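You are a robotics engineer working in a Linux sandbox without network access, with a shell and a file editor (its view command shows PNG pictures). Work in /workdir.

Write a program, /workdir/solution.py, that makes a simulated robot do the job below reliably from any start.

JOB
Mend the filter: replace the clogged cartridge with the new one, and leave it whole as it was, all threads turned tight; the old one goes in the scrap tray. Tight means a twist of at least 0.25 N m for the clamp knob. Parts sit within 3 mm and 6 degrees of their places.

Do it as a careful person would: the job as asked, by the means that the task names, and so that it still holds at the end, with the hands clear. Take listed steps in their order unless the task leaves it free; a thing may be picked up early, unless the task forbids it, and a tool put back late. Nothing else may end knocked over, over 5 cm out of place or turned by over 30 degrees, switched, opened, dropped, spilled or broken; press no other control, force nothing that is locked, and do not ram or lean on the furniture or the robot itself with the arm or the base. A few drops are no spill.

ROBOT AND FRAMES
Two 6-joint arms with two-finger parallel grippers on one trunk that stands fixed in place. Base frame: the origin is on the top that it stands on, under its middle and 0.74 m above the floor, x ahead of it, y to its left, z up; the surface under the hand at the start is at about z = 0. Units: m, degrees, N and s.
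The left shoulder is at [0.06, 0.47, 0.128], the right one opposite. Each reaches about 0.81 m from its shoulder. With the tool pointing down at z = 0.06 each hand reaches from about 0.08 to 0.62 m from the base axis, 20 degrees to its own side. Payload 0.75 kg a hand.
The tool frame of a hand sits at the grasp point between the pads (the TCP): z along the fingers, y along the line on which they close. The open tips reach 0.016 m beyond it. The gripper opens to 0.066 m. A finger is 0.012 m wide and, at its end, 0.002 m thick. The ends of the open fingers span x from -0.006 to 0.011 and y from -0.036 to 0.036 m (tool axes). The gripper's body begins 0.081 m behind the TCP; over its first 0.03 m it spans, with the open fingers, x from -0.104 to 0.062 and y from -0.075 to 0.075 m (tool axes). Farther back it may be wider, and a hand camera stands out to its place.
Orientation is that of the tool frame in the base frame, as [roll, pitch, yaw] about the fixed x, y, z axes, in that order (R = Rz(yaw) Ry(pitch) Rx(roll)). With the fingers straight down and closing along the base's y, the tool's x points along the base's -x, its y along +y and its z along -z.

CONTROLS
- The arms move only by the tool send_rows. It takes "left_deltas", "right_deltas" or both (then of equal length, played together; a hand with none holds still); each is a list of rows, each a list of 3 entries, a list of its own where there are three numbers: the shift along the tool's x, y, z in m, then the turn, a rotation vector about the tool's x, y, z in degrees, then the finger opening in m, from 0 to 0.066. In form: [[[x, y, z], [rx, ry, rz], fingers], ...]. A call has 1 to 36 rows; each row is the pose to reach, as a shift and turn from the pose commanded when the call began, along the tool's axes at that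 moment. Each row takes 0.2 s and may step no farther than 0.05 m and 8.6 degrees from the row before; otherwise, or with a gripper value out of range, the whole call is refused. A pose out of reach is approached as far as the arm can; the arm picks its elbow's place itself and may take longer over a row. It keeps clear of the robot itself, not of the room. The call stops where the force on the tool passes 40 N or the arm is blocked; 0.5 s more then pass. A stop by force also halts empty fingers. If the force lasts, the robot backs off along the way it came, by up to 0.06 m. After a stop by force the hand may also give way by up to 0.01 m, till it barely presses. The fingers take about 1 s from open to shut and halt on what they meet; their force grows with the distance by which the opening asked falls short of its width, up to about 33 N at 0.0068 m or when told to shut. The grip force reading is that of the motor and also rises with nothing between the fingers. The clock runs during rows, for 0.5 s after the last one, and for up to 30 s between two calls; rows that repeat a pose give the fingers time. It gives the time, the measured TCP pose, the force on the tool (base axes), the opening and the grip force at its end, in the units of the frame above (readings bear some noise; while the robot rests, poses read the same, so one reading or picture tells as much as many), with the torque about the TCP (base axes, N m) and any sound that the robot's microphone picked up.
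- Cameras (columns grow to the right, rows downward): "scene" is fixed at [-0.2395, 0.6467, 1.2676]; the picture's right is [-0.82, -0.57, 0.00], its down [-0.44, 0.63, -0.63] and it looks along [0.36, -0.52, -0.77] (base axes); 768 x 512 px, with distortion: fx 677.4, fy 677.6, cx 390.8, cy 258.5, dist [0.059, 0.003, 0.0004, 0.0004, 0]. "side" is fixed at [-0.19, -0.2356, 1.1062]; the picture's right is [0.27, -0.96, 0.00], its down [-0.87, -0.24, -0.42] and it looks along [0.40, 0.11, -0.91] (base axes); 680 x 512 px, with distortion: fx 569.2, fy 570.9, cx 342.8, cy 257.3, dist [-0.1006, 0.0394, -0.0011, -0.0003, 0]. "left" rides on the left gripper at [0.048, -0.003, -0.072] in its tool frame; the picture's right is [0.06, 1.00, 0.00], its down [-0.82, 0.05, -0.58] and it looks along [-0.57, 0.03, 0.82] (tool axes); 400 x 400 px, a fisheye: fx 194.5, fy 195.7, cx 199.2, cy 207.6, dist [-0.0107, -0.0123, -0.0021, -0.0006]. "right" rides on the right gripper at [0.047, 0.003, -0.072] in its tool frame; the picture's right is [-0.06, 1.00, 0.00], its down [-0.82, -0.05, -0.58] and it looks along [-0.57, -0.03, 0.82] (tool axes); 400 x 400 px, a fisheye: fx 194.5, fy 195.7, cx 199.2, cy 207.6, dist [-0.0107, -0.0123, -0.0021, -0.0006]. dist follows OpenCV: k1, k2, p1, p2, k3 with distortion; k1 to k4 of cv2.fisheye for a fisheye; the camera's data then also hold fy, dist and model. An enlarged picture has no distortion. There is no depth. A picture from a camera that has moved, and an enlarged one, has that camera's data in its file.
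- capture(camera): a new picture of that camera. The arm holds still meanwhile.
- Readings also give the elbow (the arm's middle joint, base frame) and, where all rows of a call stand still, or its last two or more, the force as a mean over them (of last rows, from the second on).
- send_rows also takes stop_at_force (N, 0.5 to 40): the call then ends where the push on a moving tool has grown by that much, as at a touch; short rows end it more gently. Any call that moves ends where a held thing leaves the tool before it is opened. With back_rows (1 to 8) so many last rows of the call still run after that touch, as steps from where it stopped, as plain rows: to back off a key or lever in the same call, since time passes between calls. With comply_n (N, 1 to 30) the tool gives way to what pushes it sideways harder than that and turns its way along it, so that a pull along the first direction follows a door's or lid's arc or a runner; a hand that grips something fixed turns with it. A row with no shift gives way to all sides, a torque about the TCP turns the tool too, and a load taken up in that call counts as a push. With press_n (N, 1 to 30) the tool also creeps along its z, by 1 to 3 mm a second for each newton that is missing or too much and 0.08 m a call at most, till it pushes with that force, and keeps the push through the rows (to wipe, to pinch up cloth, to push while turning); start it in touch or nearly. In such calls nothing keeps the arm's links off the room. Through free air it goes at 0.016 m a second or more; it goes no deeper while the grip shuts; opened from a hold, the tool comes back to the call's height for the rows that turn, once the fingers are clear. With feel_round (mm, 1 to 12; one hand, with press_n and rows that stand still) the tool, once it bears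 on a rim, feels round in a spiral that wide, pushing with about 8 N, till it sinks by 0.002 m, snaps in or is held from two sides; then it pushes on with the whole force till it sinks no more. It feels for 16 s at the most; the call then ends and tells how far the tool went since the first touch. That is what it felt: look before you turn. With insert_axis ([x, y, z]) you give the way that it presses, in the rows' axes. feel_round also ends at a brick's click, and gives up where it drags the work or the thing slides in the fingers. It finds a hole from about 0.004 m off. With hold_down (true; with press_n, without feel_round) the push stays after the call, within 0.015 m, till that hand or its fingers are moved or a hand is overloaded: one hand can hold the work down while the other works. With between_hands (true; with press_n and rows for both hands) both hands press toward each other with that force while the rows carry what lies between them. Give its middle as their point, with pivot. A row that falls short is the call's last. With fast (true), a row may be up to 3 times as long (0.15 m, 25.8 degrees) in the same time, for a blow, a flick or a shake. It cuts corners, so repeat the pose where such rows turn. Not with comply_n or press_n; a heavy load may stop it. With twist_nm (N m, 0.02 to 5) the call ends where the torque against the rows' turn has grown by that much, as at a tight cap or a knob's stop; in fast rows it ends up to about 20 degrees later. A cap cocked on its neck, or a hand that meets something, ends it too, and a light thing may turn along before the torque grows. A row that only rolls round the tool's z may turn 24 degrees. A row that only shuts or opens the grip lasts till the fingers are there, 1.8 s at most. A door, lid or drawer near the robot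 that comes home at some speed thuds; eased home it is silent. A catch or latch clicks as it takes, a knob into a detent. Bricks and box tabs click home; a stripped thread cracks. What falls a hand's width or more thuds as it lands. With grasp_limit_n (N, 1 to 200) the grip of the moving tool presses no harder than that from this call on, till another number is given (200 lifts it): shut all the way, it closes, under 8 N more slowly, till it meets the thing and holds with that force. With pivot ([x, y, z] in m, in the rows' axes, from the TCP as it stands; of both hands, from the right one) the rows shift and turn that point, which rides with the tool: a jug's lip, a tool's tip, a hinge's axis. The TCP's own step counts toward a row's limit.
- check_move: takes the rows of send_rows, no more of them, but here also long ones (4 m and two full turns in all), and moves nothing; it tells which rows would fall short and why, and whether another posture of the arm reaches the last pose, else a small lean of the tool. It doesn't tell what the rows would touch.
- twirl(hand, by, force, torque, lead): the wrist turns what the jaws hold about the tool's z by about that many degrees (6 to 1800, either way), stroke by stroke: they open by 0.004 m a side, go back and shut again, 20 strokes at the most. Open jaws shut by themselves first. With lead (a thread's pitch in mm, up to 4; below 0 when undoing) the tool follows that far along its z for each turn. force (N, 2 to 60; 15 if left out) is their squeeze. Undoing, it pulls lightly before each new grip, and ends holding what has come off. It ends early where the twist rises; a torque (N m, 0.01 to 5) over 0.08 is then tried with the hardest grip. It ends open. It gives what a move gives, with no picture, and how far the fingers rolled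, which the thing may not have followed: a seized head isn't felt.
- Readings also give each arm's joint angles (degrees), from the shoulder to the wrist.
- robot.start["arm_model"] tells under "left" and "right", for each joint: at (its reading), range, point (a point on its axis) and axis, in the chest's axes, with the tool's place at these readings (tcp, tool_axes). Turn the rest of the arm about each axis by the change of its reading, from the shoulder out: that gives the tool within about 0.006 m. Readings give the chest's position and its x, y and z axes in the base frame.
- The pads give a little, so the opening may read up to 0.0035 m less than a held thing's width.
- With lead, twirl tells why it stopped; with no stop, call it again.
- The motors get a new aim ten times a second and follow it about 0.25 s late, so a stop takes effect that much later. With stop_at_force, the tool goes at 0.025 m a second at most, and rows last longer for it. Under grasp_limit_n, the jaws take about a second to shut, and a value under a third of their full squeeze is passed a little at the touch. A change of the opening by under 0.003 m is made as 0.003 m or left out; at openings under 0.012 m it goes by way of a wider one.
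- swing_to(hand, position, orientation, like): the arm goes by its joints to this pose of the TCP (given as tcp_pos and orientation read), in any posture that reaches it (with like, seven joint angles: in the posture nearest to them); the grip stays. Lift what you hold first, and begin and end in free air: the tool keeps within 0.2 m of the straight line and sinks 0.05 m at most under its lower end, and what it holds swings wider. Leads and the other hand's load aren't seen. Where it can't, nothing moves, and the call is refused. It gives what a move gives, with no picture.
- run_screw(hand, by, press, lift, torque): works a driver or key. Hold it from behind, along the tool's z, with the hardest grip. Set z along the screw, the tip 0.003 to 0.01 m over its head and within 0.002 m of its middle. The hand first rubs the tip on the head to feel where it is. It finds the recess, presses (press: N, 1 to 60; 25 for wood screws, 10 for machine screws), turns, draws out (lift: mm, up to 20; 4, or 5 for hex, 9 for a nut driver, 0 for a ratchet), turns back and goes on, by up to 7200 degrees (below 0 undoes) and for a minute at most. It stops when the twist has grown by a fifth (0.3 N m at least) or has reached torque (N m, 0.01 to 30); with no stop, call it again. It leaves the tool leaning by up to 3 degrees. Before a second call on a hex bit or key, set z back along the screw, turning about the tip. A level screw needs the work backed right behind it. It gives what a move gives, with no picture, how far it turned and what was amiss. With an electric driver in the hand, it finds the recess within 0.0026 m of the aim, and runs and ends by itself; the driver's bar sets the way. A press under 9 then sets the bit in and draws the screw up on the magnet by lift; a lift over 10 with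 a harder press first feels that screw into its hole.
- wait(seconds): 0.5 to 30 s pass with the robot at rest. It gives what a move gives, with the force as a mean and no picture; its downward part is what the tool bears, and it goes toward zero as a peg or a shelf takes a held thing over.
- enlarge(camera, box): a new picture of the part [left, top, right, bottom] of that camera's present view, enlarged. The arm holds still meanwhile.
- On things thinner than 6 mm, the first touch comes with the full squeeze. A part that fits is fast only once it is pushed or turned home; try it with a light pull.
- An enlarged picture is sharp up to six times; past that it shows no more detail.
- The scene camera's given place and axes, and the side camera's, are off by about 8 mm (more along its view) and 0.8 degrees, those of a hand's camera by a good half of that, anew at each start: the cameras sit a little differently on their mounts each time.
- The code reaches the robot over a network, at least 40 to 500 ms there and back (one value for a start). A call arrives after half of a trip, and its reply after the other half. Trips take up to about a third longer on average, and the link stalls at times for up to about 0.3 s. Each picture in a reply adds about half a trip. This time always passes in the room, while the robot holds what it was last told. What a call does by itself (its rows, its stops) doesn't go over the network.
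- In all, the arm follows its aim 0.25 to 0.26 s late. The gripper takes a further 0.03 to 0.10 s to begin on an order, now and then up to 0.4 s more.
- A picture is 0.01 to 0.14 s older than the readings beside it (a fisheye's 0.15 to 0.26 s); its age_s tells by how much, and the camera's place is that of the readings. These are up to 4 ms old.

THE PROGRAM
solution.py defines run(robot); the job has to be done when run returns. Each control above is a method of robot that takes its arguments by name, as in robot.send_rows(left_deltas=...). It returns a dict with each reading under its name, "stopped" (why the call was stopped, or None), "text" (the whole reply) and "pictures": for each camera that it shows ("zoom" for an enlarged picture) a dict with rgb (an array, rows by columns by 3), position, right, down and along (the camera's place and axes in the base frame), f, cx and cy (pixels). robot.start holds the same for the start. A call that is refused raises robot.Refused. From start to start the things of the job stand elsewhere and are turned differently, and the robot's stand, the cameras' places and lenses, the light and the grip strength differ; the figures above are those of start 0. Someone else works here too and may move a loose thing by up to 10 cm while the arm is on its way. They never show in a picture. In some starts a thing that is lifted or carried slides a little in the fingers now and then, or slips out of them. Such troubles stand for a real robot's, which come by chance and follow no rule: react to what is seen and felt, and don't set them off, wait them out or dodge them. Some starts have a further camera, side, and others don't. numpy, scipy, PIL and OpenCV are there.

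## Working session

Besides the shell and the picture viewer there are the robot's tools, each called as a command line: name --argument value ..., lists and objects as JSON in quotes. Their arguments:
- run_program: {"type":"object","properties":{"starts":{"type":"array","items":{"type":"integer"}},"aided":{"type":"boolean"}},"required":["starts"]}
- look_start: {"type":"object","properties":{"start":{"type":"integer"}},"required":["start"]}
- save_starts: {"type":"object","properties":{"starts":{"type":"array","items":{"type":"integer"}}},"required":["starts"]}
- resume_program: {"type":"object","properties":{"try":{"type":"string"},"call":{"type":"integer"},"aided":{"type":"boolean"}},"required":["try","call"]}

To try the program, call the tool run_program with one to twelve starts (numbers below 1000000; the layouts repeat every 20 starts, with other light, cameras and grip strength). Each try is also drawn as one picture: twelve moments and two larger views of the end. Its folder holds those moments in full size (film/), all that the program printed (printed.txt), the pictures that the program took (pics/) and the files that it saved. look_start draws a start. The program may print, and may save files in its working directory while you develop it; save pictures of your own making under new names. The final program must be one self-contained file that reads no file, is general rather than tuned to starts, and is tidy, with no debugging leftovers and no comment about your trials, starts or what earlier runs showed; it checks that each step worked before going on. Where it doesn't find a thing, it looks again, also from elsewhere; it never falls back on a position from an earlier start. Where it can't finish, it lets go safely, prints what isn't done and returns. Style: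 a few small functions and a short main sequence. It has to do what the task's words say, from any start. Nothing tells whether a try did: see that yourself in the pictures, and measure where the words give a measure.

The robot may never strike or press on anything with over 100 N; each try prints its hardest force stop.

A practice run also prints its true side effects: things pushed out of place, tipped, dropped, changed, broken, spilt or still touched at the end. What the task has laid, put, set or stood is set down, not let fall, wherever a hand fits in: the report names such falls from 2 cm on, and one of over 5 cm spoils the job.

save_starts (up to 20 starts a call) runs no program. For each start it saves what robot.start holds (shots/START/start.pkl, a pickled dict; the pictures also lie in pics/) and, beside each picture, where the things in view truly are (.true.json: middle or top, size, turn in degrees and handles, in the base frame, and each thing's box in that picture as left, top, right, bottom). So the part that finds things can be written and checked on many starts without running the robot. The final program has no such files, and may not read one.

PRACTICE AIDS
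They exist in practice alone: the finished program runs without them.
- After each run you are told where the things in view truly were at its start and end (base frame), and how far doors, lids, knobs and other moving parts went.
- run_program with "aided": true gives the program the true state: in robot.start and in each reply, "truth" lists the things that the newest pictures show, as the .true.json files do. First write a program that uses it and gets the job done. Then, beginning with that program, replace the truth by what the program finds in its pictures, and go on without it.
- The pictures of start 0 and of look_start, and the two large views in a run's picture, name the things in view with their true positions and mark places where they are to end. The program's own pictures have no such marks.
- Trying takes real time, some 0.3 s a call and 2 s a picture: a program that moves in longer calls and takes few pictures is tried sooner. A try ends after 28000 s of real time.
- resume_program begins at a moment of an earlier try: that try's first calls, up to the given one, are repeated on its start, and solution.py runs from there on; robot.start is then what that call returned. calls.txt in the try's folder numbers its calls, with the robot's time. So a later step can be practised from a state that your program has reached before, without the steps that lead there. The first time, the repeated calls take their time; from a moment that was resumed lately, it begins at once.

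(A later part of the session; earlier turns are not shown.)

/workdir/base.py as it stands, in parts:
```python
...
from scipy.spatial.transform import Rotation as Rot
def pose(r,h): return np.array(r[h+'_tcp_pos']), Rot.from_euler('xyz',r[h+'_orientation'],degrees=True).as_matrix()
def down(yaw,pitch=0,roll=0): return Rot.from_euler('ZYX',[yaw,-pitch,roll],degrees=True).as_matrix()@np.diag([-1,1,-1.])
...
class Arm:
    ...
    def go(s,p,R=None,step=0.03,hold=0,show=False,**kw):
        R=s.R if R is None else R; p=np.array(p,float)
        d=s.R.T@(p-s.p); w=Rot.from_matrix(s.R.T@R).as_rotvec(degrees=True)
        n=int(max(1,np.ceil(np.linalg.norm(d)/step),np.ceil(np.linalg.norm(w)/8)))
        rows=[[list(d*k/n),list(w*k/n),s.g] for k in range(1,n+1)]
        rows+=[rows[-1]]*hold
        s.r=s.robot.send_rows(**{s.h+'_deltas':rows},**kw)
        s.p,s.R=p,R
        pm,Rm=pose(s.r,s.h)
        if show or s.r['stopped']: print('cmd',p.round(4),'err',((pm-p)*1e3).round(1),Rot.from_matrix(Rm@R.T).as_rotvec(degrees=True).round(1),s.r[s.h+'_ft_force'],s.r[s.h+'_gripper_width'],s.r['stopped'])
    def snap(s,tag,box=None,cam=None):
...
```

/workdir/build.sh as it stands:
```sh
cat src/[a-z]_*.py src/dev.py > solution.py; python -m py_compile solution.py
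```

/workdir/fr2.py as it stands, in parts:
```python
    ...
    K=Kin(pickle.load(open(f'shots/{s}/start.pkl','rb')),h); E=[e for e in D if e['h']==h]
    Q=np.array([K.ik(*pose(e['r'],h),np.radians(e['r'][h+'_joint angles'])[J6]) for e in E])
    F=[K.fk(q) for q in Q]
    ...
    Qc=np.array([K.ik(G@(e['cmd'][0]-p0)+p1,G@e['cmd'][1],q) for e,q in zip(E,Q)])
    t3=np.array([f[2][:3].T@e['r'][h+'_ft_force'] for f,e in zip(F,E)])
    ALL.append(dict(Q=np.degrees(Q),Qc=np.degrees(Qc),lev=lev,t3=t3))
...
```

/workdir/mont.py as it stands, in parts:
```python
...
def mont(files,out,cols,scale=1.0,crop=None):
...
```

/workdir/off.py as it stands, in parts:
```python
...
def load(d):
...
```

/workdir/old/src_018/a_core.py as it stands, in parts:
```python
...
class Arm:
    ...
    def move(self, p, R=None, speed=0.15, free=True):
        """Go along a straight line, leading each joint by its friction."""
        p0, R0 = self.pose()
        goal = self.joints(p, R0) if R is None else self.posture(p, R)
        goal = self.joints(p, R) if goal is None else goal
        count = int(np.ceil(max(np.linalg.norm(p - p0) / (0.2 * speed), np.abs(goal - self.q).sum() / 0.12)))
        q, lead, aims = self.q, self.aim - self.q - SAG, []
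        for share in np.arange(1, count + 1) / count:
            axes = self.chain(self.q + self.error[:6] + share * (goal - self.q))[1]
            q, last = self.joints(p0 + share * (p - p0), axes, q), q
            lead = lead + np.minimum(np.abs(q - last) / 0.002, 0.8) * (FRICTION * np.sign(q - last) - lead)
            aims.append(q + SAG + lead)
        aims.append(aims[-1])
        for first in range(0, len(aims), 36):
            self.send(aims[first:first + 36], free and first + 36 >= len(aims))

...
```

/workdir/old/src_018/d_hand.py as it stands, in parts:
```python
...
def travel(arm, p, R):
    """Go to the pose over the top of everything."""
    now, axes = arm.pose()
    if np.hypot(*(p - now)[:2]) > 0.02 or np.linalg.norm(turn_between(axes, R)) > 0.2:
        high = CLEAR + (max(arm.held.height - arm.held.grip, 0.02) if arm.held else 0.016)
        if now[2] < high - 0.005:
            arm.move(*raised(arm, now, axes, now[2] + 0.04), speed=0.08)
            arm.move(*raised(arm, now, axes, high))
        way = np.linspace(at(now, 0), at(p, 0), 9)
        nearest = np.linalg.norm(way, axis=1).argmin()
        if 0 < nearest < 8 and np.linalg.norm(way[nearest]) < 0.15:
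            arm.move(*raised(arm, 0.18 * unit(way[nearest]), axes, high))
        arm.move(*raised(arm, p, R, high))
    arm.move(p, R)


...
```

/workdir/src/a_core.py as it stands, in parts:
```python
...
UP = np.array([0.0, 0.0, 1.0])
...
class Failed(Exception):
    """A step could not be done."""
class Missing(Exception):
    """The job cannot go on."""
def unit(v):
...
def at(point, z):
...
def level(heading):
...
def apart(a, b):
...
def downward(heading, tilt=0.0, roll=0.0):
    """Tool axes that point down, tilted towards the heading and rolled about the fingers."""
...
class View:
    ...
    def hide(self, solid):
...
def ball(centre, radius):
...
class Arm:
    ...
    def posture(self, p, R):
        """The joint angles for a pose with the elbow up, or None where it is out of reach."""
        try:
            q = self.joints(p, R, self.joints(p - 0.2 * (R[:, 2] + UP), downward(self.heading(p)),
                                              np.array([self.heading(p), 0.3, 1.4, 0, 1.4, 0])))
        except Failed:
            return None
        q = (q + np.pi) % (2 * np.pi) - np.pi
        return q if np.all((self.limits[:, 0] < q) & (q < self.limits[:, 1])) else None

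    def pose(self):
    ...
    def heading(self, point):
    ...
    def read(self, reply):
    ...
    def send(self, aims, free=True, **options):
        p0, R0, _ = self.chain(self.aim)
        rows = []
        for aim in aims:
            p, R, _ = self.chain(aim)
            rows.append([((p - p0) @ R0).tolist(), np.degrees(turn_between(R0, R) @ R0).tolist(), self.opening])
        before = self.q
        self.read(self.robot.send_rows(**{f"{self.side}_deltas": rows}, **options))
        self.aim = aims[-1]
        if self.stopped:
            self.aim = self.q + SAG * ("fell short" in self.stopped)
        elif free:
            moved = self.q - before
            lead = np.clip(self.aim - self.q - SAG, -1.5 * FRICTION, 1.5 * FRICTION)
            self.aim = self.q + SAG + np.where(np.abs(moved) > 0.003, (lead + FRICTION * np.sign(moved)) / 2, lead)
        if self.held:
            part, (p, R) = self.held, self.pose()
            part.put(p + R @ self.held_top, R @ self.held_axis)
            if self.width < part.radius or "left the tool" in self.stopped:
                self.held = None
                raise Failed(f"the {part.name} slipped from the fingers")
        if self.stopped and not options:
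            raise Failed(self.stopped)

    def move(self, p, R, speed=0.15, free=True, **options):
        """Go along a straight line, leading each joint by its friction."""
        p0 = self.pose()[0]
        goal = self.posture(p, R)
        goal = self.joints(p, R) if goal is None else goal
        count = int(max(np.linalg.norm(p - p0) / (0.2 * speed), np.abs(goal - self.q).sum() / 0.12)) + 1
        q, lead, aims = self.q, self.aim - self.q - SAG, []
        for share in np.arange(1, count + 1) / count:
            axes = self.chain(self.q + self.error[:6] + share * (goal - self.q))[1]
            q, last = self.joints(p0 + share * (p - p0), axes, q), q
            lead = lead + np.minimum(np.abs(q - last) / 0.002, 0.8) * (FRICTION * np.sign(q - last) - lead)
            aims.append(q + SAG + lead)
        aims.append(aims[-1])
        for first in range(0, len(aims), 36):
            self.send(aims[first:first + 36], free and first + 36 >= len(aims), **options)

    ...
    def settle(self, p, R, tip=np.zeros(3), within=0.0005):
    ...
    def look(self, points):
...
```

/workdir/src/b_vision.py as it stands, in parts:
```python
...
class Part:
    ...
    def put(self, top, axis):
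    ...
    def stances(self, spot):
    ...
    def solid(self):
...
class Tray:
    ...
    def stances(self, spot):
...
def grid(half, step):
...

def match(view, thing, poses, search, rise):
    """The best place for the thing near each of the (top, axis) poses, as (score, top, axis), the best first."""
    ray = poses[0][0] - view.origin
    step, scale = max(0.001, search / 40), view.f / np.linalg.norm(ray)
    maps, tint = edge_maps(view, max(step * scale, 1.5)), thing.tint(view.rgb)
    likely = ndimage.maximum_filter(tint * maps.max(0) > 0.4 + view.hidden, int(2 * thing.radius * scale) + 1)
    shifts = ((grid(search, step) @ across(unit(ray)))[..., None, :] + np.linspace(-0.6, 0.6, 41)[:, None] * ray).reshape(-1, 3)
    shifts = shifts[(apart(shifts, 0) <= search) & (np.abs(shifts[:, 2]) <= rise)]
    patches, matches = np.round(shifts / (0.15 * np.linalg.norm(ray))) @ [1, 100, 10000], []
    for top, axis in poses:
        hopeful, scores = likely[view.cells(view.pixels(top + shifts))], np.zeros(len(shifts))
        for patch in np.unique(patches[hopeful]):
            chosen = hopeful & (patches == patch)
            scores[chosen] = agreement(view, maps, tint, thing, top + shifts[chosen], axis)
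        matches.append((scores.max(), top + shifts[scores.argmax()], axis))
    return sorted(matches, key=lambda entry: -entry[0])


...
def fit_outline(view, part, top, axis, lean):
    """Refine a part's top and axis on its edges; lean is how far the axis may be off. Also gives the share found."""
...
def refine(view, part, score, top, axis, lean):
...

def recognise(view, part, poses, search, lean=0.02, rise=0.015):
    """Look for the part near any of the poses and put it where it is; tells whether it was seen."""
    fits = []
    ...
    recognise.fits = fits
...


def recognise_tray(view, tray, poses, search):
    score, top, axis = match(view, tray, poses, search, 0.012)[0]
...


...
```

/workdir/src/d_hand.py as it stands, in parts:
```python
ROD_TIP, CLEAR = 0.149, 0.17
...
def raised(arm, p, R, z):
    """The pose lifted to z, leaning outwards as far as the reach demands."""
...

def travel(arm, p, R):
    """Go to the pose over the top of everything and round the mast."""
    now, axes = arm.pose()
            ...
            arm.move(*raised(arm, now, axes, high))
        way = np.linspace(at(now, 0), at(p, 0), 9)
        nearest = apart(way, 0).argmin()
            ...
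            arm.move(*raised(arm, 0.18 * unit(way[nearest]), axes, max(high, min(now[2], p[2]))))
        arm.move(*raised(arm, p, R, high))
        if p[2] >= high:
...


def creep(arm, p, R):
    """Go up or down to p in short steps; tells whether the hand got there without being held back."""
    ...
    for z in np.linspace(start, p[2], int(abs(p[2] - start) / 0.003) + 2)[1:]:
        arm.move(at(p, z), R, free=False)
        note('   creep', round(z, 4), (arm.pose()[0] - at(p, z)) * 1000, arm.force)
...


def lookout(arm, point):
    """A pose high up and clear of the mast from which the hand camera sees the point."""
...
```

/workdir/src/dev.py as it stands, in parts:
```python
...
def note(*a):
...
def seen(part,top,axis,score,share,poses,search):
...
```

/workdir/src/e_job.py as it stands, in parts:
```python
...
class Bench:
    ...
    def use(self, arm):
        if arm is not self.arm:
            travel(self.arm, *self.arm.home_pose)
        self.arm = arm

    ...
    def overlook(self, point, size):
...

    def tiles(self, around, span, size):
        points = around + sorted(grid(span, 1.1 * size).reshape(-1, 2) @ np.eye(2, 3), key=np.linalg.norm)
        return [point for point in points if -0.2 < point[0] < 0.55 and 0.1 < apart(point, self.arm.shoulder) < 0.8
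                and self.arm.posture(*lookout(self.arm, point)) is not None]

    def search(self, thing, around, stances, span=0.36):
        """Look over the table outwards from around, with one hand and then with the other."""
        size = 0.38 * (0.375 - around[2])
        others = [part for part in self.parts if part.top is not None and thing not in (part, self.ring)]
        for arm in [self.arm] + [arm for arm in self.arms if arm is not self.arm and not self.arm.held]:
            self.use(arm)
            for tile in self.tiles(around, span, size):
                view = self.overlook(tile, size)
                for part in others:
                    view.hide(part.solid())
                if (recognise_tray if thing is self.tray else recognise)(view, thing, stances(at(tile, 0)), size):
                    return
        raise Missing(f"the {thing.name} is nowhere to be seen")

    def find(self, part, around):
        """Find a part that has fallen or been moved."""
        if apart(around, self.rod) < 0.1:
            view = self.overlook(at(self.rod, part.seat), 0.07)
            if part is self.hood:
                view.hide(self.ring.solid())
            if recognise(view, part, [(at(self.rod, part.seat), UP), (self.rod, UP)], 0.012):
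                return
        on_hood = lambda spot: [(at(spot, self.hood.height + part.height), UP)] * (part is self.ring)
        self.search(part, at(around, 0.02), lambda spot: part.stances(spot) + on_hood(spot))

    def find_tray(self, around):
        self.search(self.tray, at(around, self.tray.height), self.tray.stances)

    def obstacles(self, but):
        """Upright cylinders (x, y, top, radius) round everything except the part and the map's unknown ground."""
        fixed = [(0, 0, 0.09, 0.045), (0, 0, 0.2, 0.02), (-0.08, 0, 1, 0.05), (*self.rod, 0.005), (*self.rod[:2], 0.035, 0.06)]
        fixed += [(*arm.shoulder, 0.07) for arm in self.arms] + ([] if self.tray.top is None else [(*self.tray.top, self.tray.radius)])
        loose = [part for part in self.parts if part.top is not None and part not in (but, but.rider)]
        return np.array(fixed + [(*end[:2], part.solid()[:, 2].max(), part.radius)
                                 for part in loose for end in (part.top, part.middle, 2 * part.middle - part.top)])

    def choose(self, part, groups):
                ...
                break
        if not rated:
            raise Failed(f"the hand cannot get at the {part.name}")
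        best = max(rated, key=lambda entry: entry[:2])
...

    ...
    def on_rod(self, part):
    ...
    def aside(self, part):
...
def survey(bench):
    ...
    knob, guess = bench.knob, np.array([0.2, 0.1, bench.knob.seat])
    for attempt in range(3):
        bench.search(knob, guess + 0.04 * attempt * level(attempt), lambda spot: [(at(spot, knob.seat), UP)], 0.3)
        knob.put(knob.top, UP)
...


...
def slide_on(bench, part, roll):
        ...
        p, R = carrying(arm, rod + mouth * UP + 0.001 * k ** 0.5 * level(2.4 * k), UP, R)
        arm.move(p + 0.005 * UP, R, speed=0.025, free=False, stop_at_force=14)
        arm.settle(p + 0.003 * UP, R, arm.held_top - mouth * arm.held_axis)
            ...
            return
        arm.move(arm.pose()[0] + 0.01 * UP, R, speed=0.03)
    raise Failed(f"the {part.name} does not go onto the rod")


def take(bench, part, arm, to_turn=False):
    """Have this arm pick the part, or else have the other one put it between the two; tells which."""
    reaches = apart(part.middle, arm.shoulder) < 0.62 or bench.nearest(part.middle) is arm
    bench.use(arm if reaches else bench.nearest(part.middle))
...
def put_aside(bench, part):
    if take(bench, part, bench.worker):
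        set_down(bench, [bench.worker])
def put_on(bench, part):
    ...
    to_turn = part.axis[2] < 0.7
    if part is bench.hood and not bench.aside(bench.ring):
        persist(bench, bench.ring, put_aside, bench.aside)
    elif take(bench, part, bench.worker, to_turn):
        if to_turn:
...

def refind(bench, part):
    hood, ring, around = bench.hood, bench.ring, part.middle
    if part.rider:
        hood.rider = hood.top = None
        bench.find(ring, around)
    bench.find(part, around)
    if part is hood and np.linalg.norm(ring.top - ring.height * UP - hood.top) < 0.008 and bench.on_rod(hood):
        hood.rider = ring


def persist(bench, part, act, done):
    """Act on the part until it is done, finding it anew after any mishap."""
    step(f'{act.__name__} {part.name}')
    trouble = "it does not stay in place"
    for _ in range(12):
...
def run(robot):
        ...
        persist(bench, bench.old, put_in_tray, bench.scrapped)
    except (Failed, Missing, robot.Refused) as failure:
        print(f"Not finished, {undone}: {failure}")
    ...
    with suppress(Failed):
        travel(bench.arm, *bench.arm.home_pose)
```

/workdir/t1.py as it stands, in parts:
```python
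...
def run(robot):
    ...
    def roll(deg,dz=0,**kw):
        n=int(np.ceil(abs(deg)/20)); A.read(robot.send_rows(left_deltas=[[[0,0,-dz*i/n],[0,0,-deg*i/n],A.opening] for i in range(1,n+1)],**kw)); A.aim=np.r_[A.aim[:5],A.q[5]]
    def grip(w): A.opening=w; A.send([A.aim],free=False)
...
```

```bash
cd /workdir && grep -v 'creep\|twist' runs/021_start19/trace.txt | awk '/put_in_tray/{f=1} f' | cut -c1-210 | head -70
```

```text
433 ===== put_in_tray clogged cartridge
choose True 0.01987 [ 0.1714 -0.2734  0.062 ] [ 60.3 -15.1 139.    1.8  55.   -0.7]
436 #73 saw clogged cartridge [ 0.1718 -0.2958  0.0994] moved [  0.4 -22.4  27.4] axis [-0.01, -0.05, 1.0] tool [ 19.5 -11.9  11.4] 0.09 0.15 T[0.162, -0.326, 0.036] 0
436 MISHAP the clogged cartridge is not where it was
443 #74 saw clogged cartridge [ 0.1587 -0.3254  0.0768] moved [-12.6 -52.    4.8] axis [0.01, -0.02, 1.0] tool [ 89.5 -16.2 226.5] 0.89 0.71 T[0.162, -0.326, 0.036] 0
choose True 0.01988 [ 0.1587 -0.3254  0.0668] [ 55.5 -26.6 147.2   1.8  58.4  -0.6]
446 #75 saw clogged cartridge [ 0.1569 -0.3293  0.0732] moved [-1.8 -3.9 -3.6] axis [0.0, -0.02, 1.0] tool [ 5.1 -0.4 41.3] 0.89 0.93 T[0.162, -0.326, 0.036] 0
449 #76 saw clogged cartridge [ 0.1569 -0.3293  0.0728] moved [ 0.0409 -0.015  -0.357 ] axis [0.0, -0.02, 1.0] tool [ 0.3 -0.2 28.8] 0.85 0.94 T[0.162, -0.326, 0.036] 0
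457 close clogged cartridge 0.0367
choose True 0.01989 [ 0.2397 -0.0019  0.0616] [69.1 33.7 71.3  0.9 74.8 -1.2]
460 send_rows STOPPED stopped in row 27 (right hand): the force on the tool passed its limit at 40 N (the readings are from after the stop) (hand on the other arm); the commanded pose is now the measured one
460 MISHAP stopped in row 27 (right hand): the force on the tool passed its limit at 40 N (the readings are from after the stop) (hand on the other arm); the commanded pose is now the measured one
choose True 0.01697 [ 0.0718 -0.2356  0.0616] [ 88.  -13.5 137.7   0.2  54.5  57.7]
484 #77 saw clogged cartridge [ 0.0698 -0.2284  0.079 ] moved [-0.   3.4  7. ] axis [0.0, 0.0, 1.0] tool [ 35.5   0.3 224.3] 0.91 0.61 T[0.074, -0.229, 0.036] 0
choose True 0.01681 [ 0.0698 -0.2284  0.069 ] [ 87.5 -13.  135.4   1.7  56.4  59.2]
487 #78 saw clogged cartridge [ 0.0707 -0.2311  0.0746] moved [ 0.8 -2.7 -4.4] axis [0.02, -0.01, 1.0] tool [ 2.9  1.2 42.6] 0.82 0.93 T[0.074, -0.229, 0.036] 0
490 #79 saw clogged cartridge [ 0.0707 -0.2315  0.0745] moved [ 0.0462 -0.3279 -0.1081] axis [0.02, -0.01, 1.0] tool [-0.8 -0.3 28.8] 0.80 0.95 T[0.074, -0.229, 0.036] 0
492 close clogged cartridge 0.0367
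choose True 0.01987 [ 0.24   -0.0005  0.0602] [68.8 34.5 70.3  1.9 75.6 -0.7]
497 #80 saw clogged cartridge [ 0.2434 -0.0009  0.1089] moved [-0.1 -0.8 -1.1] axis [-0.0, 0.01, 1.0] tool [  0.5  -0.1 -10.7] 0.81 0.94 T[0.246, 0.003, 0.072] 2
500 down clogged cartridge [0.9 0.5 1.3]
fingers [ 2.  -1.4  1.3] 0.4244
511 send_rows STOPPED stopped in row 22 (left hand): the force on the tool passed its limit at 40 N (the readings are from after the stop) (hand on the other arm); the commanded pose is now the measured one
511 MISHAP stopped in row 22 (left hand): the force on the tool passed its limit at 40 N (the readings are from after the stop) (hand on the other arm); the commanded pose is now the measured one
515 #83 saw clogged cartridge [0.2318 0.0105 0.0767] moved [-12.5  11.2   4.7] axis [0.07, 0.0, 1.0] tool [ 14.5  -4.9 250.5] 0.82 0.61 T[0.247, 0.002, 0.036] 0
fingers [ 2.  -1.4  1.3] 0.3934
521 #86 saw clogged cartridge [0.2375 0.0094 0.0805] moved [ 5.7 -1.1  8.6] axis [0.07, 0.0, 1.0] tool [ -4.3   5.9 169.7] 0.89 0.84 T[0.247, 0.002, 0.036] 0
523 #87 saw clogged cartridge [0.2334 0.011  0.0721] moved [0.9 0.3 0.1] axis [0.08, -0.01, 1.0] tool [ -1.9   1.5 153.4] 0.86 0.91 T[0.247, 0.002, 0.036] 0
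525 #88 saw clogged cartridge [0.2471 0.0152 0.0716] moved [ 1.6 -0.2 -0.4] axis [0.03, -0.03, 1.0] tool [  1.1   0.2 132.7] 0.80 0.88 T[0.247, 0.002, 0.036] 0
527 #89 saw clogged cartridge [0.2499 0.0159 0.0721] moved [ 0.0355 -0.2847  0.1642] axis [0.04, -0.01, 1.0] tool [  0.7   0.5 135.1] 0.83 0.86 T[0.247, 0.002, 0.036] 0
529 #90 saw clogged cartridge [0.2501 0.0146 0.0719] moved [-0.2205 -0.3192 -0.0105] axis [0.02, -0.02, 1.0] tool [  2.   -0.9 146.2] 0.77 0.88 T[0.247, 0.002, 0.036] 0
531 #91 saw clogged cartridge [0.2509 0.0132 0.0734] moved [-0.5 -0.4  1.4] axis [0.03, -0.01, 1.0] tool [ -4.5   6.2 136.5] 0.79 0.85 T[0.247, 0.002, 0.036] 0
533 #92 saw clogged cartridge [0.2506 0.0125 0.0724] moved [-0.0451 -0.5278  0.4901] axis [0.04, -0.01, 1.0] tool [ -2.7   1.3 143.1] 0.83 0.88 T[0.247, 0.002, 0.036] 0
535 #93 saw clogged cartridge [0.2504 0.0132 0.0694] moved [-0.3  0.5 -2.5] axis [0.02, -0.01, 1.0] tool [  1.6  -3.8 143.8] 0.82 0.84 T[0.247, 0.002, 0.036] 0
537 #94 saw clogged cartridge [0.2495 0.0081 0.072 ] moved [-2.7 -1.8  0.1] axis [0.01, -0.01, 1.0] tool [ 39.7  -0.1 123.1] 0.83 0.95 T[0.247, 0.002, 0.036] 0
539 #95 saw clogged cartridge [0.2515 0.01   0.0723] moved [ 0.5583 -0.4375  0.4036] axis [0.04, -0.01, 1.0] tool [ -0.3  -3.5 108.1] 0.84 0.86 T[0.247, 0.002, 0.036] 0
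cal 10 [0.2516 0.0094 0.0719] 2.015 [-0.7  1.1 -0.5 -3.2 -0.5  1. ] [ 3.  -1.9  2.3]
tray 0.9596 [0.1083 0.2399 0.0347] [1. 0. 0.]
choose True 0.01944 [0.251  0.0094 0.0619] [-65.3  31.5  74.8   7.   73.8  -3.7]
544 #97 saw clogged cartridge [0.2521 0.0083 0.0699] moved [ 0.5 -1.1 -2. ] axis [0.02, 0.0, 1.0] tool [-3.3 -2.4 39.9] 0.82 0.84 T[0.247, 0.002, 0.036] 0
546 #98 saw clogged cartridge [0.252  0.0084 0.07  ] moved [-0.1014  0.1327  0.1211] axis [0.01, -0.01, 1.0] tool [ 0.3 -0.3 29.2] 0.83 0.93 T[0.247, 0.002, 0.036] 0
556 close clogged cartridge 0.0382
choose True 0.0134 [0.1088 0.2386 0.067 ] [-75.  -15.3 138.5   6.6  56.   -5.4]
561 #99 saw clogged cartridge [0.1077 0.2386 0.1166] moved [-0.2 -0.7 -1.3] axis [0.0, -0.0, 1.0] tool [ 0.6 -0.9 -7.6] 0.81 0.92 T[0.103, 0.234, 0.08] 0
tray 0.8602 [0.1083 0.239  0.0353] [1. 0. 0.]
567 down clogged cartridge [ 1.4 -1.9  0.5]
tray 0.9628 [0.1083 0.2422 0.0349] [1. 0. 0.]
576 #102 saw clogged cartridge [0.109  0.2375 0.078 ] moved [-0.3  1.6  6. ] axis [-0.0, -0.0, 1.0] tool [ 40.5   0.8 226.8] 0.82 0.61 T[0.105, 0.232, 0.04] 0
577 END 45.76
```

```bash
cd /workdir && cat > cl.py <<'E'
# cl.py RUN FROM TO: calls with readings
import pickle,sys,numpy as np
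C=pickle.load(open(f'runs/{sys.argv[1]}/calls.pkl','rb'))
for c in C:
    if int(sys.argv[2])<=c['n']<=int(sys.argv[3]) and c['name']=='send_rows':
        s='left' if 'left_deltas' in c['kw'] else 'right'; r=c['r']; rows=c['kw'][s+'_deltas']
        T={t['name']:t for t in r.get('truth',[])}.get(sys.argv[4] if len(sys.argv)>4 else '',{})
        print(c['n'],s[0],len(rows),(np.array(rows[-1][0])*1e3).round(1).tolist(),np.round(rows[-1][1],1).tolist(),'->',r[s+'_tcp_pos'],np.delete(r[s+'_joint angles'],2).tolist(),r[s+'_ft_force'],r[s+'_gripper_width'],T.get('centre',''),T.get('tilt',''),r.get('heard',''),(r['stopped'] or '')[:30],r['text'][r['text'].find('out of reach')-60:][:220] if 'out of reach' in r['text'] else '')
E
python3 cl.py 021_start8 317 326 'filter bowl'; python3 cl.py 021_start13 553 568; python3 -c "
import pickle,glob
for s in range(20):
    d=pickle.load(open(f'shots/{s}/start.pkl','rb')); print(s,[round(x,2) for x in d['left_tcp_pos']+d['right_tcp_pos']],end='; ')"
```

```text
317 l 11 [-59.6, 117.9, 14.7] [-0.7, 1.4, -15.5] -> [0.3352, 0.0946, 0.2617] [55.1, 23.0, 51.5, -3.3, 104.4, -1.4] [-7.3, 11.3, -7.9] 0.0562 [0.336, 0.099, 0.219] 0   
318 l 2 [4.0, -1.4, -5.5] [0.1, -0.3, 0.7] -> [0.3335, 0.0959, 0.2621] [55.1, 23.0, 51.3, -3.1, 105.0, -1.4] [-5.5, 4.8, -6.5] 0.0562 [0.334, 0.101, 0.22] 1   
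320 l 24 [2.4, -6.3, 127.1] [-0.3, 0.9, 1.3] -> [0.3341, 0.0948, 0.2431] [55.1, 23.0, 55.1, -3.1, 102.3, -1.7] [1.3, -1.6, -2.2] 0.0562 [0.334, 0.1, 0.201] 2  stopped in row 4 (left hand):  
321 l 2 [1.1, 0.3, -4.9] [-0.0, -1.0, -0.0] -> [0.3336, 0.0957, 0.248] [55.1, 22.1, 55.6, -3.0, 101.6, -1.7] [9.2, -12.6, 4.0] 0.0562 [0.334, 0.1, 0.205] 1   
322 l 1 [-0.8, 0.5, -8.6] [0.0, -1.4, -0.1] -> [0.3329, 0.0966, 0.2525] [55.1, 21.5, 55.6, -3.0, 101.5, -1.7] [1.4, -1.8, -4.2] 0.0562 [0.333, 0.101, 0.21] 0   
323 l 1 [0.0, 0.0, 0.0] [0.0, 0.0, 0.0] -> [0.3333, 0.0959, 0.2555] [55.1, 21.3, 55.5, -3.0, 101.3, -1.7] [3.1, -4.9, -0.1] 0.0659 [0.335, 0.1, 0.082] 0   
324 l 6 [-2.8, 1.5, -38.2] [0.1, 0.0, -0.4] -> [0.3319, 0.0982, 0.3033] [55.1, 24.1, 41.3, -3.2, 111.5, -1.8] [-8.6, 11.2, -9.0] 0.0659 [0.335, 0.1, 0.082] 0   
325 l 14 [37.2, -44.2, -8.0] [-0.6, 2.4, -54.3] -> [0.2777, 0.1013, 0.3018] [60.7, 17.6, 51.9, -2.9, 110.6, 58.0] [7.2, -12.0, 7.8] 0.0659 [0.335, 0.1, 0.082] 0   
553 r 27 [379.7, 211.2, -315.7] [-40.3, 21.9, -106.3] -> [-0.1477, -0.3964, 0.3061] [161.7, -24.7, 99.2, -1.4, 104.8, -1.0] [4.4, -1.5, -6.1] 0.0593     
555 r 17 [169.3, -22.4, 116.3] [0.6, 1.0, 27.7] -> [0.0162, -0.4225, 0.1907] [137.0, -60.9, 138.5, -1.4, 101.1, 1.5] [-3.5, -0.3, 4.7] 0.0631     
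556 r 8 [3.1, 2.4, 118.3] [-0.2, 1.7, -0.6] -> [0.0161, -0.4224, 0.1303] [137.2, -62.5, 150.5, -1.4, 91.1, 1.5] [-2.6, 0.6, 2.7] 0.0631     1.1, 1.5]
right_elbow: [0.2349, -0.6319, 0.3189]
right hand out of reach, approached as far as the arm can: row 4 (row 4: the arm would meet the robot's body; short by 0.006 m and 0.0 degrees)
right joints allow a turn a
557 r 1 [0.0, 0.0, 0.0] [0.0, 0.0, 0.0] -> [0.0161, -0.4224, 0.13] [137.2, -62.5, 150.5, -1.4, 91.0, 1.5] [-2.7, 0.1, 4.9] 0.0631     
558 r 1 [0.0, 0.0, 0.0] [0.0, 0.0, 0.0] -> [0.0161, -0.4225, 0.13] [137.2, -62.5, 150.5, -1.4, 91.0, 1.5] [-0.6, 0.5, 0.2] 0.0661     
559 r 6 [-1.7, -0.7, -42.2] [-0.0, -0.0, 0.1] -> [0.0174, -0.4237, 0.1675] [137.1, -61.6, 143.1, -1.4, 98.0, 1.5] [2.9, -2.5, -5.7] 0.0661     
560 r 2 [0.2, -0.3, -14.9] [-0.0, 0.1, 0.0] -> [0.0172, -0.4235, 0.1825] [137.1, -61.0, 140.1, -1.4, 100.4, 1.4] [1.5, -1.9, -5.6] 0.0661     
561 r 2 [0.5, -0.1, -5.3] [-0.0, 0.1, 0.2] -> [0.0176, -0.4229, 0.1877] [136.5, -60.6, 139.0, -1.4, 101.2, 0.8] [0.6, -4.5, -5.4] 0.0661     
562 r 18 [-139.9, 124.0, -116.3] [-1.1, -0.5, -32.7] -> [-0.1697, -0.4153, 0.3026] [167.2, -21.5, 97.4, -0.6, 104.3, -0.5] [5.4, -1.1, -6.5] 0.0661     
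564 r 36 [164.5, 186.8, -7.3] [-1.0, -1.8, -118.8] -> [-0.1453, -0.4512, 0.3041] [175.2, -27.2, 101.4, -0.4, 105.3, 51.0] [-4.1, 1.6, 3.9] 0.0661     05.3, 51.0]
right_elbow: [0.1439, -0.477, 0.422]
right hand out of reach, approached as far as the arm can: row 7 (row 7: joint 1 at its end (1 is at the shoulder); short by 0.005 m and 3.0 degrees)
right joints allow a 
565 r 1 [0.0, 0.0, 0.0] [0.0, 0.0, 0.0] -> [-0.1448, -0.4513, 0.3036] [175.2, -27.3, 101.6, -0.4, 105.3, 51.0] [-5.5, 2.3, 4.4] 0.0661     
566 r 1 [0.0, 0.0, 0.0] [0.0, 0.0, 0.0] -> [-0.1448, -0.4513, 0.3036] [175.2, -27.3, 101.6, -0.4, 105.3, 51.0] [-4.2, 2.6, 5.1] 0.0661     
567 r 6 [-2.7, 1.0, -40.7] [-0.1, 0.1, 0.2] -> [-0.1444, -0.4511, 0.341] [175.2, -24.8, 92.2, -0.5, 112.5, 51.0] [4.3, -0.5, -6.9] 0.0661     
568 r 36 [267.5, -355.8, 5.8] [3.2, 0.6, 123.9] -> [0.026, -0.4596, 0.332] [164.6, -54.2, 107.4, -0.3, 125.8, 87.3] [-1.8, -2.2, 3.6] 0.0661     .8, 87.3]
right_elbow: [0.2609, -0.5249, 0.3519]
right hand out of reach, approached as far as the arm can: row 14 (row 14: joint 5 at its end (1 is at the shoulder); short by 0.013 m and 3.0 degrees)
right joints allow 
0 [0.36, 0.37, 0.3, 0.3, -0.47, 0.32]; 1 [0.29, 0.2, 0.3, 0.3, -0.47, 0.32]; 2 [0.31, 0.29, 0.3, 0.28, -0.05, 0.3]; 3 [0.27, 0.23, 0.3, 0.3, -0.47, 0.32]; 4 [0.3, 0.18, 0.3, 0.3, -0.47, 0.32]; 5 [0.31, 0.29, 0.3, 0.3, -0.47, 0.32]; 6 [0.28, 0.22, 0.3, 0.28, -0.06, 0.3]; 7 [0.29, 0.2, 0.3, 0.3, -0.47, 0.32]; 8 [0.27, 0.1, 0.3, 0.26, -0.13, 0.3]; 9 [0.27, 0.23, 0.33, 0.3, -0.47, 0.32]; 10 [0.31, 0.18, 0.3, 0.3, -0.47, 0.32]; 11 [0.29, 0.21, 0.3, 0.28, -0.06, 0.3]; 12 [0.28, 0.22, 0.3, 0.3, -0.47, 0.32]; 13 [0.36, 0.35, 0.3, 0.3, -0.47, 0.32]; 14 [0.3, 0.2, 0.3, 0.3, -0.47, 0.32]; 15 [0.28, 0.22, 0.3, 0.3, -0.47, 0.32]; 16 [0.31, 0.29,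 0.3, 0.3, -0.47, 0.32]; 17 [0.31, 0.29, 0.35, 0.3, -0.47, 0.32]; 18 [0.3, 0.3, 0.3, 0.3, -0.47, 0.32]; 19 [0.27, 0.11, 0.3, 0.26, -0.11, 0.3]; 
```

```bash
cd /workdir && python3 -c "
import pickle
from mont import mont
Z=pickle.load(open('v/zoom.pkl','rb')); W=pickle.load(open('v/wide.pkl','rb'))
F=sorted([r for r in Z if r[7]>25 and r[0][:3]=='clo'],key=lambda r:-r[5])[:4]+sorted([r for r in Z if r[7]>25 and r[0][:3]=='str'],key=lambda r:-r[5])[:4]+[r for r in W if r[7]>20]
mont([r[-1] for r in F[:15]],'v/a.png',5,.8)"; python3 tl.py 021_start13 520 556 x
```

```text
520 #96 saw clogged cartridge [0.2034 0.1163 0.0032] moved [20. 86.8 -68.8] axis [-0.87, 0.48, -0.14] tool [-66.8 2.5 348.2] 0.71 0.57 T[0.182, -0.119, 0.04] 0
522 #97 saw clogged cartridge [0.2496 -0.0628 0.0264] moved [-82.2 56.1 -45.6] axis [0.66, 0.75, 0.01] tool [36.9 98. 276.4] 0.58 0.54 T[0.182, -0.119, 0.04] 0
524 #98 saw clogged cartridge [0.1111 -0.1453 0.0328] moved [76.1 121.9 -39.2] axis [0.98, -0.04, 0.19] tool [-72.1 -89.4 275.1] 0.49 0.70 T[0.182, -0.119, 0.04] 0
526 #99 saw clogged cartridge [0.0346 0.037 0.014 ] moved [-0.4 7.5 -58. ] axis [1.0, 0.08, -0.03] tool [-9.6 -3.2 368. ] 0.77 0.57 T[0.182, -0.119, 0.04] 0
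528 #100 saw clogged cartridge [0.2312 -0.2071 0.0362] moved [-100.6 60.1 -35.8] axis [0.06, -0.99, -0.15] tool [89.1 106.4 268.2] 0.56 0.54 T[0.182, -0.119, 0.04] 0
530 #101 saw clogged cartridge [0.1985 0.1276 -0.0198] moved [-133.3 98.1 -91.8] axis [-1.0, 0.02, -0.02] tool [1.5 163.3 365.6] 0.70 0.54 T[0.182, -0.119, 0.04] 0
532 #102 saw clogged cartridge [-0.1683 -0.0838 0.0067] moved [-54.9 35.1 -65.3] axis [-0.01, 1.0, -0.0] tool [-32.3 36.7 337.1] 0.55 0.45 T[0.182, -0.119, 0.04] 0
534 #103 saw clogged cartridge [0.1258 -0.583 -0.1251] moved [-57.7 -167.4 -197.1] axis [-0.7, 0.7, -0.14] tool [206.5 -133.5 428.6] 0.70 0.64 T[0.182, -0.119, 0.04] 0
536 #104 saw clogged cartridge [0.2704 0.0922 -0.0068] moved [87. -85.7 -78.8] axis [0.84, -0.53, 0.02] tool [59.6 -100.5 350.4] 0.70 0.56 T[0.182, -0.119, 0.04] 0
538 #105 saw clogged cartridge [0.5962 0.0302 0.0023] moved [116. 149.1 -69.7] axis [0.98, 0.17, -0.02] tool [-149.7 42.4 407.9] 0.46 0.51 T[0.182, -0.119, 0.04] 0
540 #106 saw clogged cartridge [-0.1465 -0.3317 0.0199] moved [-33.1 -64.4 -52.1] axis [0.99, 0.01, -0.11] tool [69.5 66.1 283.8] 0.43 0.60 T[0.182, -0.119, 0.04] 0
542 #107 saw clogged cartridge [-0.0327 0.0048 0.0263] moved [80.7 -24.8 -45.7] axis [-1.0, 0.02, -0.05] tool [26.9 -68.5 340. ] 0.67 0.56 T[0.182, -0.119, 0.04] 0
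544 #108 saw clogged cartridge [-0.0489 0.0738 -0.0047] moved [-83.9 -104.1 -76.7] axis [-1.0, -0.05, -0.06] tool [64.6 84. 401.5] 0.64 0.59 T[0.182, -0.119, 0.04] 0
546 #109 saw clogged cartridge [0.2971 -0.571 0.0417] moved [-34.7 -155.4 -30.3] axis [-0.18, -0.98, 0.01] tool [104.7 -146. 263.8] 0.24 0.28 T[0.182, -0.119, 0.04] 0
548 #110 saw clogged cartridge [0.2076 0.1287 -0.0067] moved [-124.2 -49.2 -78.7] axis [-0.91, 0.37, -0.16] tool [68.9 98. 353.8] 0.67 0.55 T[0.182, -0.119, 0.04] 0
550 #111 saw clogged cartridge [0.6 -0.3 0. ] moved [166.8 -55.8 -47.3] axis [0.85, -0.53, 0.05] tool [-95.4 -125.4 313.2] 0.24 0.37 T[0.182, -0.119, 0.04] 0
552 #112 saw clogged cartridge [0.4894 0.098 0.006 ] moved [9.2 68.4 -66. ] axis [-0.49, 0.87, 0.0] tool [-42.8 37.8 415. ] 0.57 0.56 T[0.182, -0.119, 0.04] 0
554 #113 saw clogged cartridge [-0.0105 -0.4011 0.0093] moved [102.9 14.5 -62.7] axis [-0.7, 0.7, -0.12] tool [138.6 -40.4 295.3] 0.54 0.66 T[0.182, -0.119, 0.04] 0
choose False -0.0657 [0.0126 -0.4244 0.0215] [136.2 -53.3 170.1 -1.2 63. -0.9]
556 MISHAP the move fell short
```

View /workdir/v/a.png

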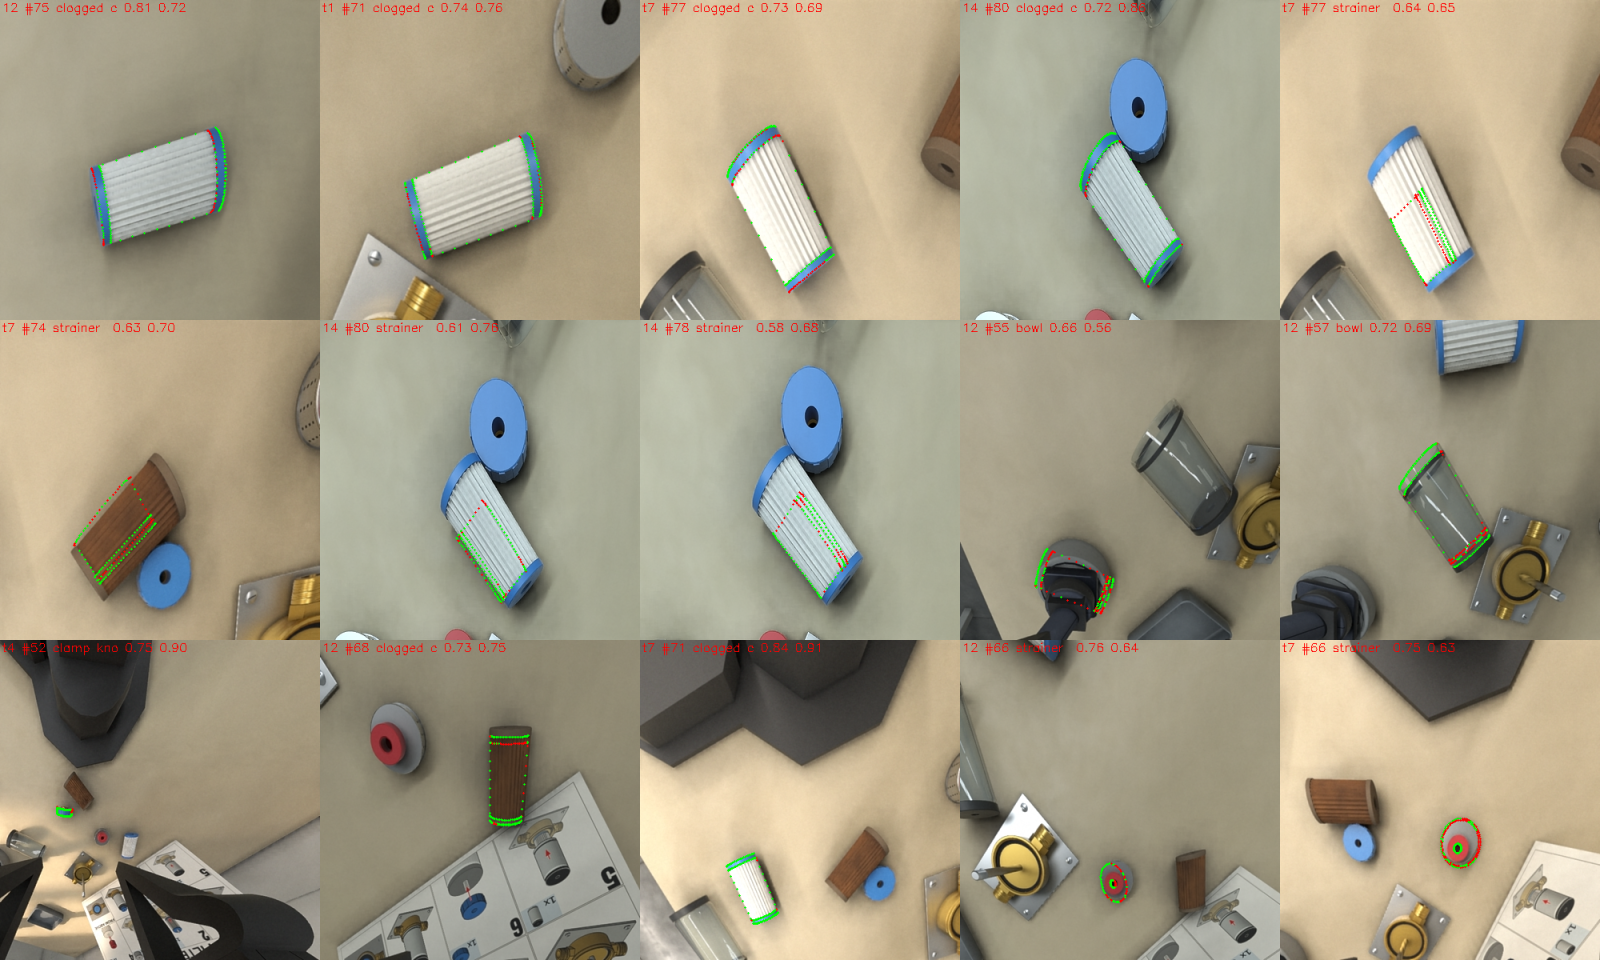

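```bash
cd /workdir && cat > ed.py <<'E'
def sub(f,old,new,cnt=1):
    s=open('src/'+f).read()
    assert s.count(old)>=1,('missing',f,old[:70])
    assert cnt==0 or s.count(old)==cnt,('count',s.count(old),old[:70])
    open('src/'+f,'w').write(s.replace(old,new))
def between(f,a,b,new):
    s=open('src/'+f).read(); i=s.index(a); j=s.index(b,i+1) if b else len(s)
    open('src/'+f,'w').write(s[:i]+new+s[j:])
A,B,C,D,J='a_core.py','b_vision.py','c_calib.py','d_hand.py','e_job.py'
E
python3 - <<'E'
from ed import *
sub(A,'''        self.read(self.robot.send_rows(**{f"{self.side}_deltas": rows}, **options))
''','''        try:
            self.read(self.robot.send_rows(**{f"{self.side}_deltas": rows}, **options))
        except self.robot.Refused as refusal:
            raise Failed(refusal) from None
''')
sub(A,'''SAG * ("fell short" in self.stopped)''','''SAG * ("measured one" not in self.stopped)''')
sub(A,'''def move(self, p, R, speed=0.15, free=True, **options):''','''def move(self, p, R, speed=0.15, free=True):''')
sub(A,'''free and first + 36 >= len(aims), **options)''','''free and first + 36 >= len(aims))''')
between(B,'def recognise(','def recognise_tray','''def recognise(view, part, poses, search, lean=0.02, least=0.5):
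    """Look for the part near any of the poses and put it where it is; tells whether it was seen."""
    fits = []
    for score, top, axis in match(view, part, poses, search):
        if not fits or score > 0.45 and all(axis @ fit[3] < 0.7 for fit in fits):
            fits.append(refine(view, part, score, top, axis, lean))
    score, share, top, axis, fit_outline.last = max(fits, key=lambda fit: fit[0] + fit[1])
    seen(part, top, axis, score, share, poses, search)
    if score < least or share < 0.6 or not any(abs(top[2] - t[2]) < 0.02 and axis @ a > 0.9 for t, a in poses):
        return False
    part.put(top, axis)
    return True


def candidates(view, part, poses, search):
    """The likeliest places for the middle of the part."""
    places = []
    for score, top, axis in match(view, part, poses, search):
        middle = top - 0.5 * part.height * axis
        if score > 0.55 and all(apart(middle, place) > 0.02 for place in places):
            places.append(middle)
    return places[:3]


''')
sub(B,'def match(view, thing, poses, search, rise):','def match(view, thing, poses, search, rise=0.015):')
between(D,'        way = np.linspace(at(now','        arm.move(*raised(arm, p, R, high))','''        for point in detour(arm, now, p):
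            arm.move(*raised(arm, point, downward(arm.heading(point)), max(high, min(now[2], p[2]))))
''')
sub(D,'def travel(','''def detour(arm, start, end):
    """Points by which to go round the arm's own base and round the mast."""
    first, last = arm.heading(start), arm.heading(end)
    points = [arm.shoulder + 0.3 * level(heading) for heading in np.linspace(first, last, int(abs(last - first) / 1.4) + 2)[1:-1]]
    way = np.linspace(at(start, 0), at(end, 0), 9)
    nearest = apart(way, 0).argmin()
    return points or [0.18 * unit(way[nearest])] * bool(0 < nearest < 8 and apart(way[nearest], 0) < 0.15)


def travel(''')
sub(D,'over the top of everything and round the mast.','over the top of everything.')
between(D,'def creep(','        arm.move(at(p, z), R, free=False)','''def withdraw(arm):
    travel(arm, at(arm.shoulder + 0.24 * level(0), 0.32), downward(0))


def creep(arm, p, R, step=0.003):
    """Go up or down to p in short steps; tells whether the hand got there without being held back."""
    start = arm.pose()[0][2]
    way = np.sign(p[2] - start)
    for z in np.linspace(start, p[2], int(abs(p[2] - start) / step) + 2)[1:]:
''')
sub(J,'travel(self.arm, *self.arm.home_pose)','withdraw(self.arm)')
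sub(J,'travel(bench.arm, *bench.arm.home_pose)','withdraw(bench.arm)')
between(J,'    def tiles(','    def obstacles','''    def tiles(self, around, span, size):
        points = around + sorted(grid(span, 1.1 * size).reshape(-1, 2) @ np.eye(2, 3), key=np.linalg.norm)
        return [point for point in points if -0.2 < point[0] < 0.55 and 0.1 < apart(point, self.arm.shoulder) < 0.8
                and self.arm.posture(*lookout(self.arm, point)) is not None]

    def sweep(self, around):
        """Views of the table outwards from around, with one hand and then with the other."""
        size = 0.38 * (0.375 - around[2])
        for arm in [self.arm] + [arm for arm in self.arms if arm is not self.arm and not self.arm.held]:
            self.use(arm)
            for tile in self.tiles(around, 0.31, size):
                yield self.overlook(tile, size), at(tile, 0), size

    def without_others(self, view, part):
        for other in self.parts:
            if other.top is not None and part not in (other, self.ring):
                view.hide(other.solid())
        return view

    def search(self, part, around, stances):
        """Sweep the table, looking closely at whatever resembles the part; the second round is more lenient."""
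        for least, shift in ((0.68, 0), (0.58, 0.07)):
            for view, spot, size in self.sweep(around + [shift, shift, 0]):
                for place in candidates(self.without_others(view, part), part, stances(spot), size):
                    close = self.without_others(self.arm.look(ball(place, np.hypot(part.radius, part.height / 2) + 0.025)), part)
                    if recognise(close, part, stances(at(place, 0)), 0.025, least=least):
                        return
        raise Missing(f"the {part.name} is nowhere to be seen")

    def find(self, part, around):
        """Find a part that has fallen or been moved."""
        if apart(around, self.rod) < 0.1:
            view = self.overlook(at(self.rod, part.seat), 0.06)
            if recognise(view, part, [(at(self.rod, part.seat), UP), (self.rod, UP)], 0.012, least=0.6):
                return
        on_hood = lambda spot: [(at(spot, self.hood.height + part.height), UP)] * (part is self.ring)
        self.search(part, at(around, 0.02), lambda spot: part.stances(spot) + on_hood(spot))

    def find_tray(self, around):
        views = self.sweep(at(around, self.tray.height))
        if not any(recognise_tray(view, self.tray, self.tray.stances(spot), size) for view, spot, size in views):
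            raise Missing("the scrap tray is nowhere to be seen")

''')
sub(J,'''        if not rated:
''','''        if max((merit for _, merit, *_ in rated), default=-1) < -0.03:
''')
sub(J,'''    for attempt in range(3):
        bench.search(knob, guess + 0.04 * attempt * level(attempt), lambda spot: [(at(spot, knob.seat), UP)], 0.3)''','''    withdraw(bench.arms[1])
    for attempt in range(3):
        bench.search(knob, guess + 0.04 * attempt * level(attempt), lambda spot: [(at(spot, knob.seat), UP)])''')
between(J,'        arm.move(p + 0.005 * UP, R, speed=0.025','        arm.move(arm.pose()[0] + 0.01','''        if creep(arm, p + 0.005 * UP, R, 0.009):
            arm.settle(p + 0.003 * UP, R, arm.held_top - mouth * arm.held_axis)
            creep(arm, p - 0.009 * UP, R)
        if part.top[2] < ROD_TIP + mouth - 0.004:
            seat = p + (part.seat - ROD_TIP - mouth) * UP
            if part.top[2] < part.seat + 0.02 or creep(arm, seat + 0.006 * UP, R, 0.009):
                creep(arm, seat - 0.012 * UP, R)
            note(arm.robot.n, 'slid', part.name, k, part.top - rod, part.top[2] - part.seat)
            return
''')
sub(J,'''    reaches = apart(''','''    if part is bench.hood and not bench.aside(bench.ring):
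        persist(bench, bench.ring, put_aside, bench.aside)
    reaches = apart(''')
sub(J,'''    if part is bench.hood and not bench.aside(bench.ring):
        persist(bench, bench.ring, put_aside, bench.aside)
    elif take(''','''    if take(''')
between(J,'def refind(','def persist','''def refind(bench, part):
    """Find the part again. A ring that is found aloft has the hood under it."""
    ring, around = part.rider, part.middle
    if ring:
        part.rider = None
        bench.find(ring, around)
        if ring.axis[2] > 0.9 and ring.middle[2] > 0.026:
            part.put(ring.top - ring.height * UP, UP)
            part.rider = ring if bench.on_rod(ring) else None
            return
    bench.find(part, around)


''')
sub(J,'(Failed, Missing, robot.Refused)','(Failed, Missing)')
E
sh build.sh
```

```text
(no output)
```

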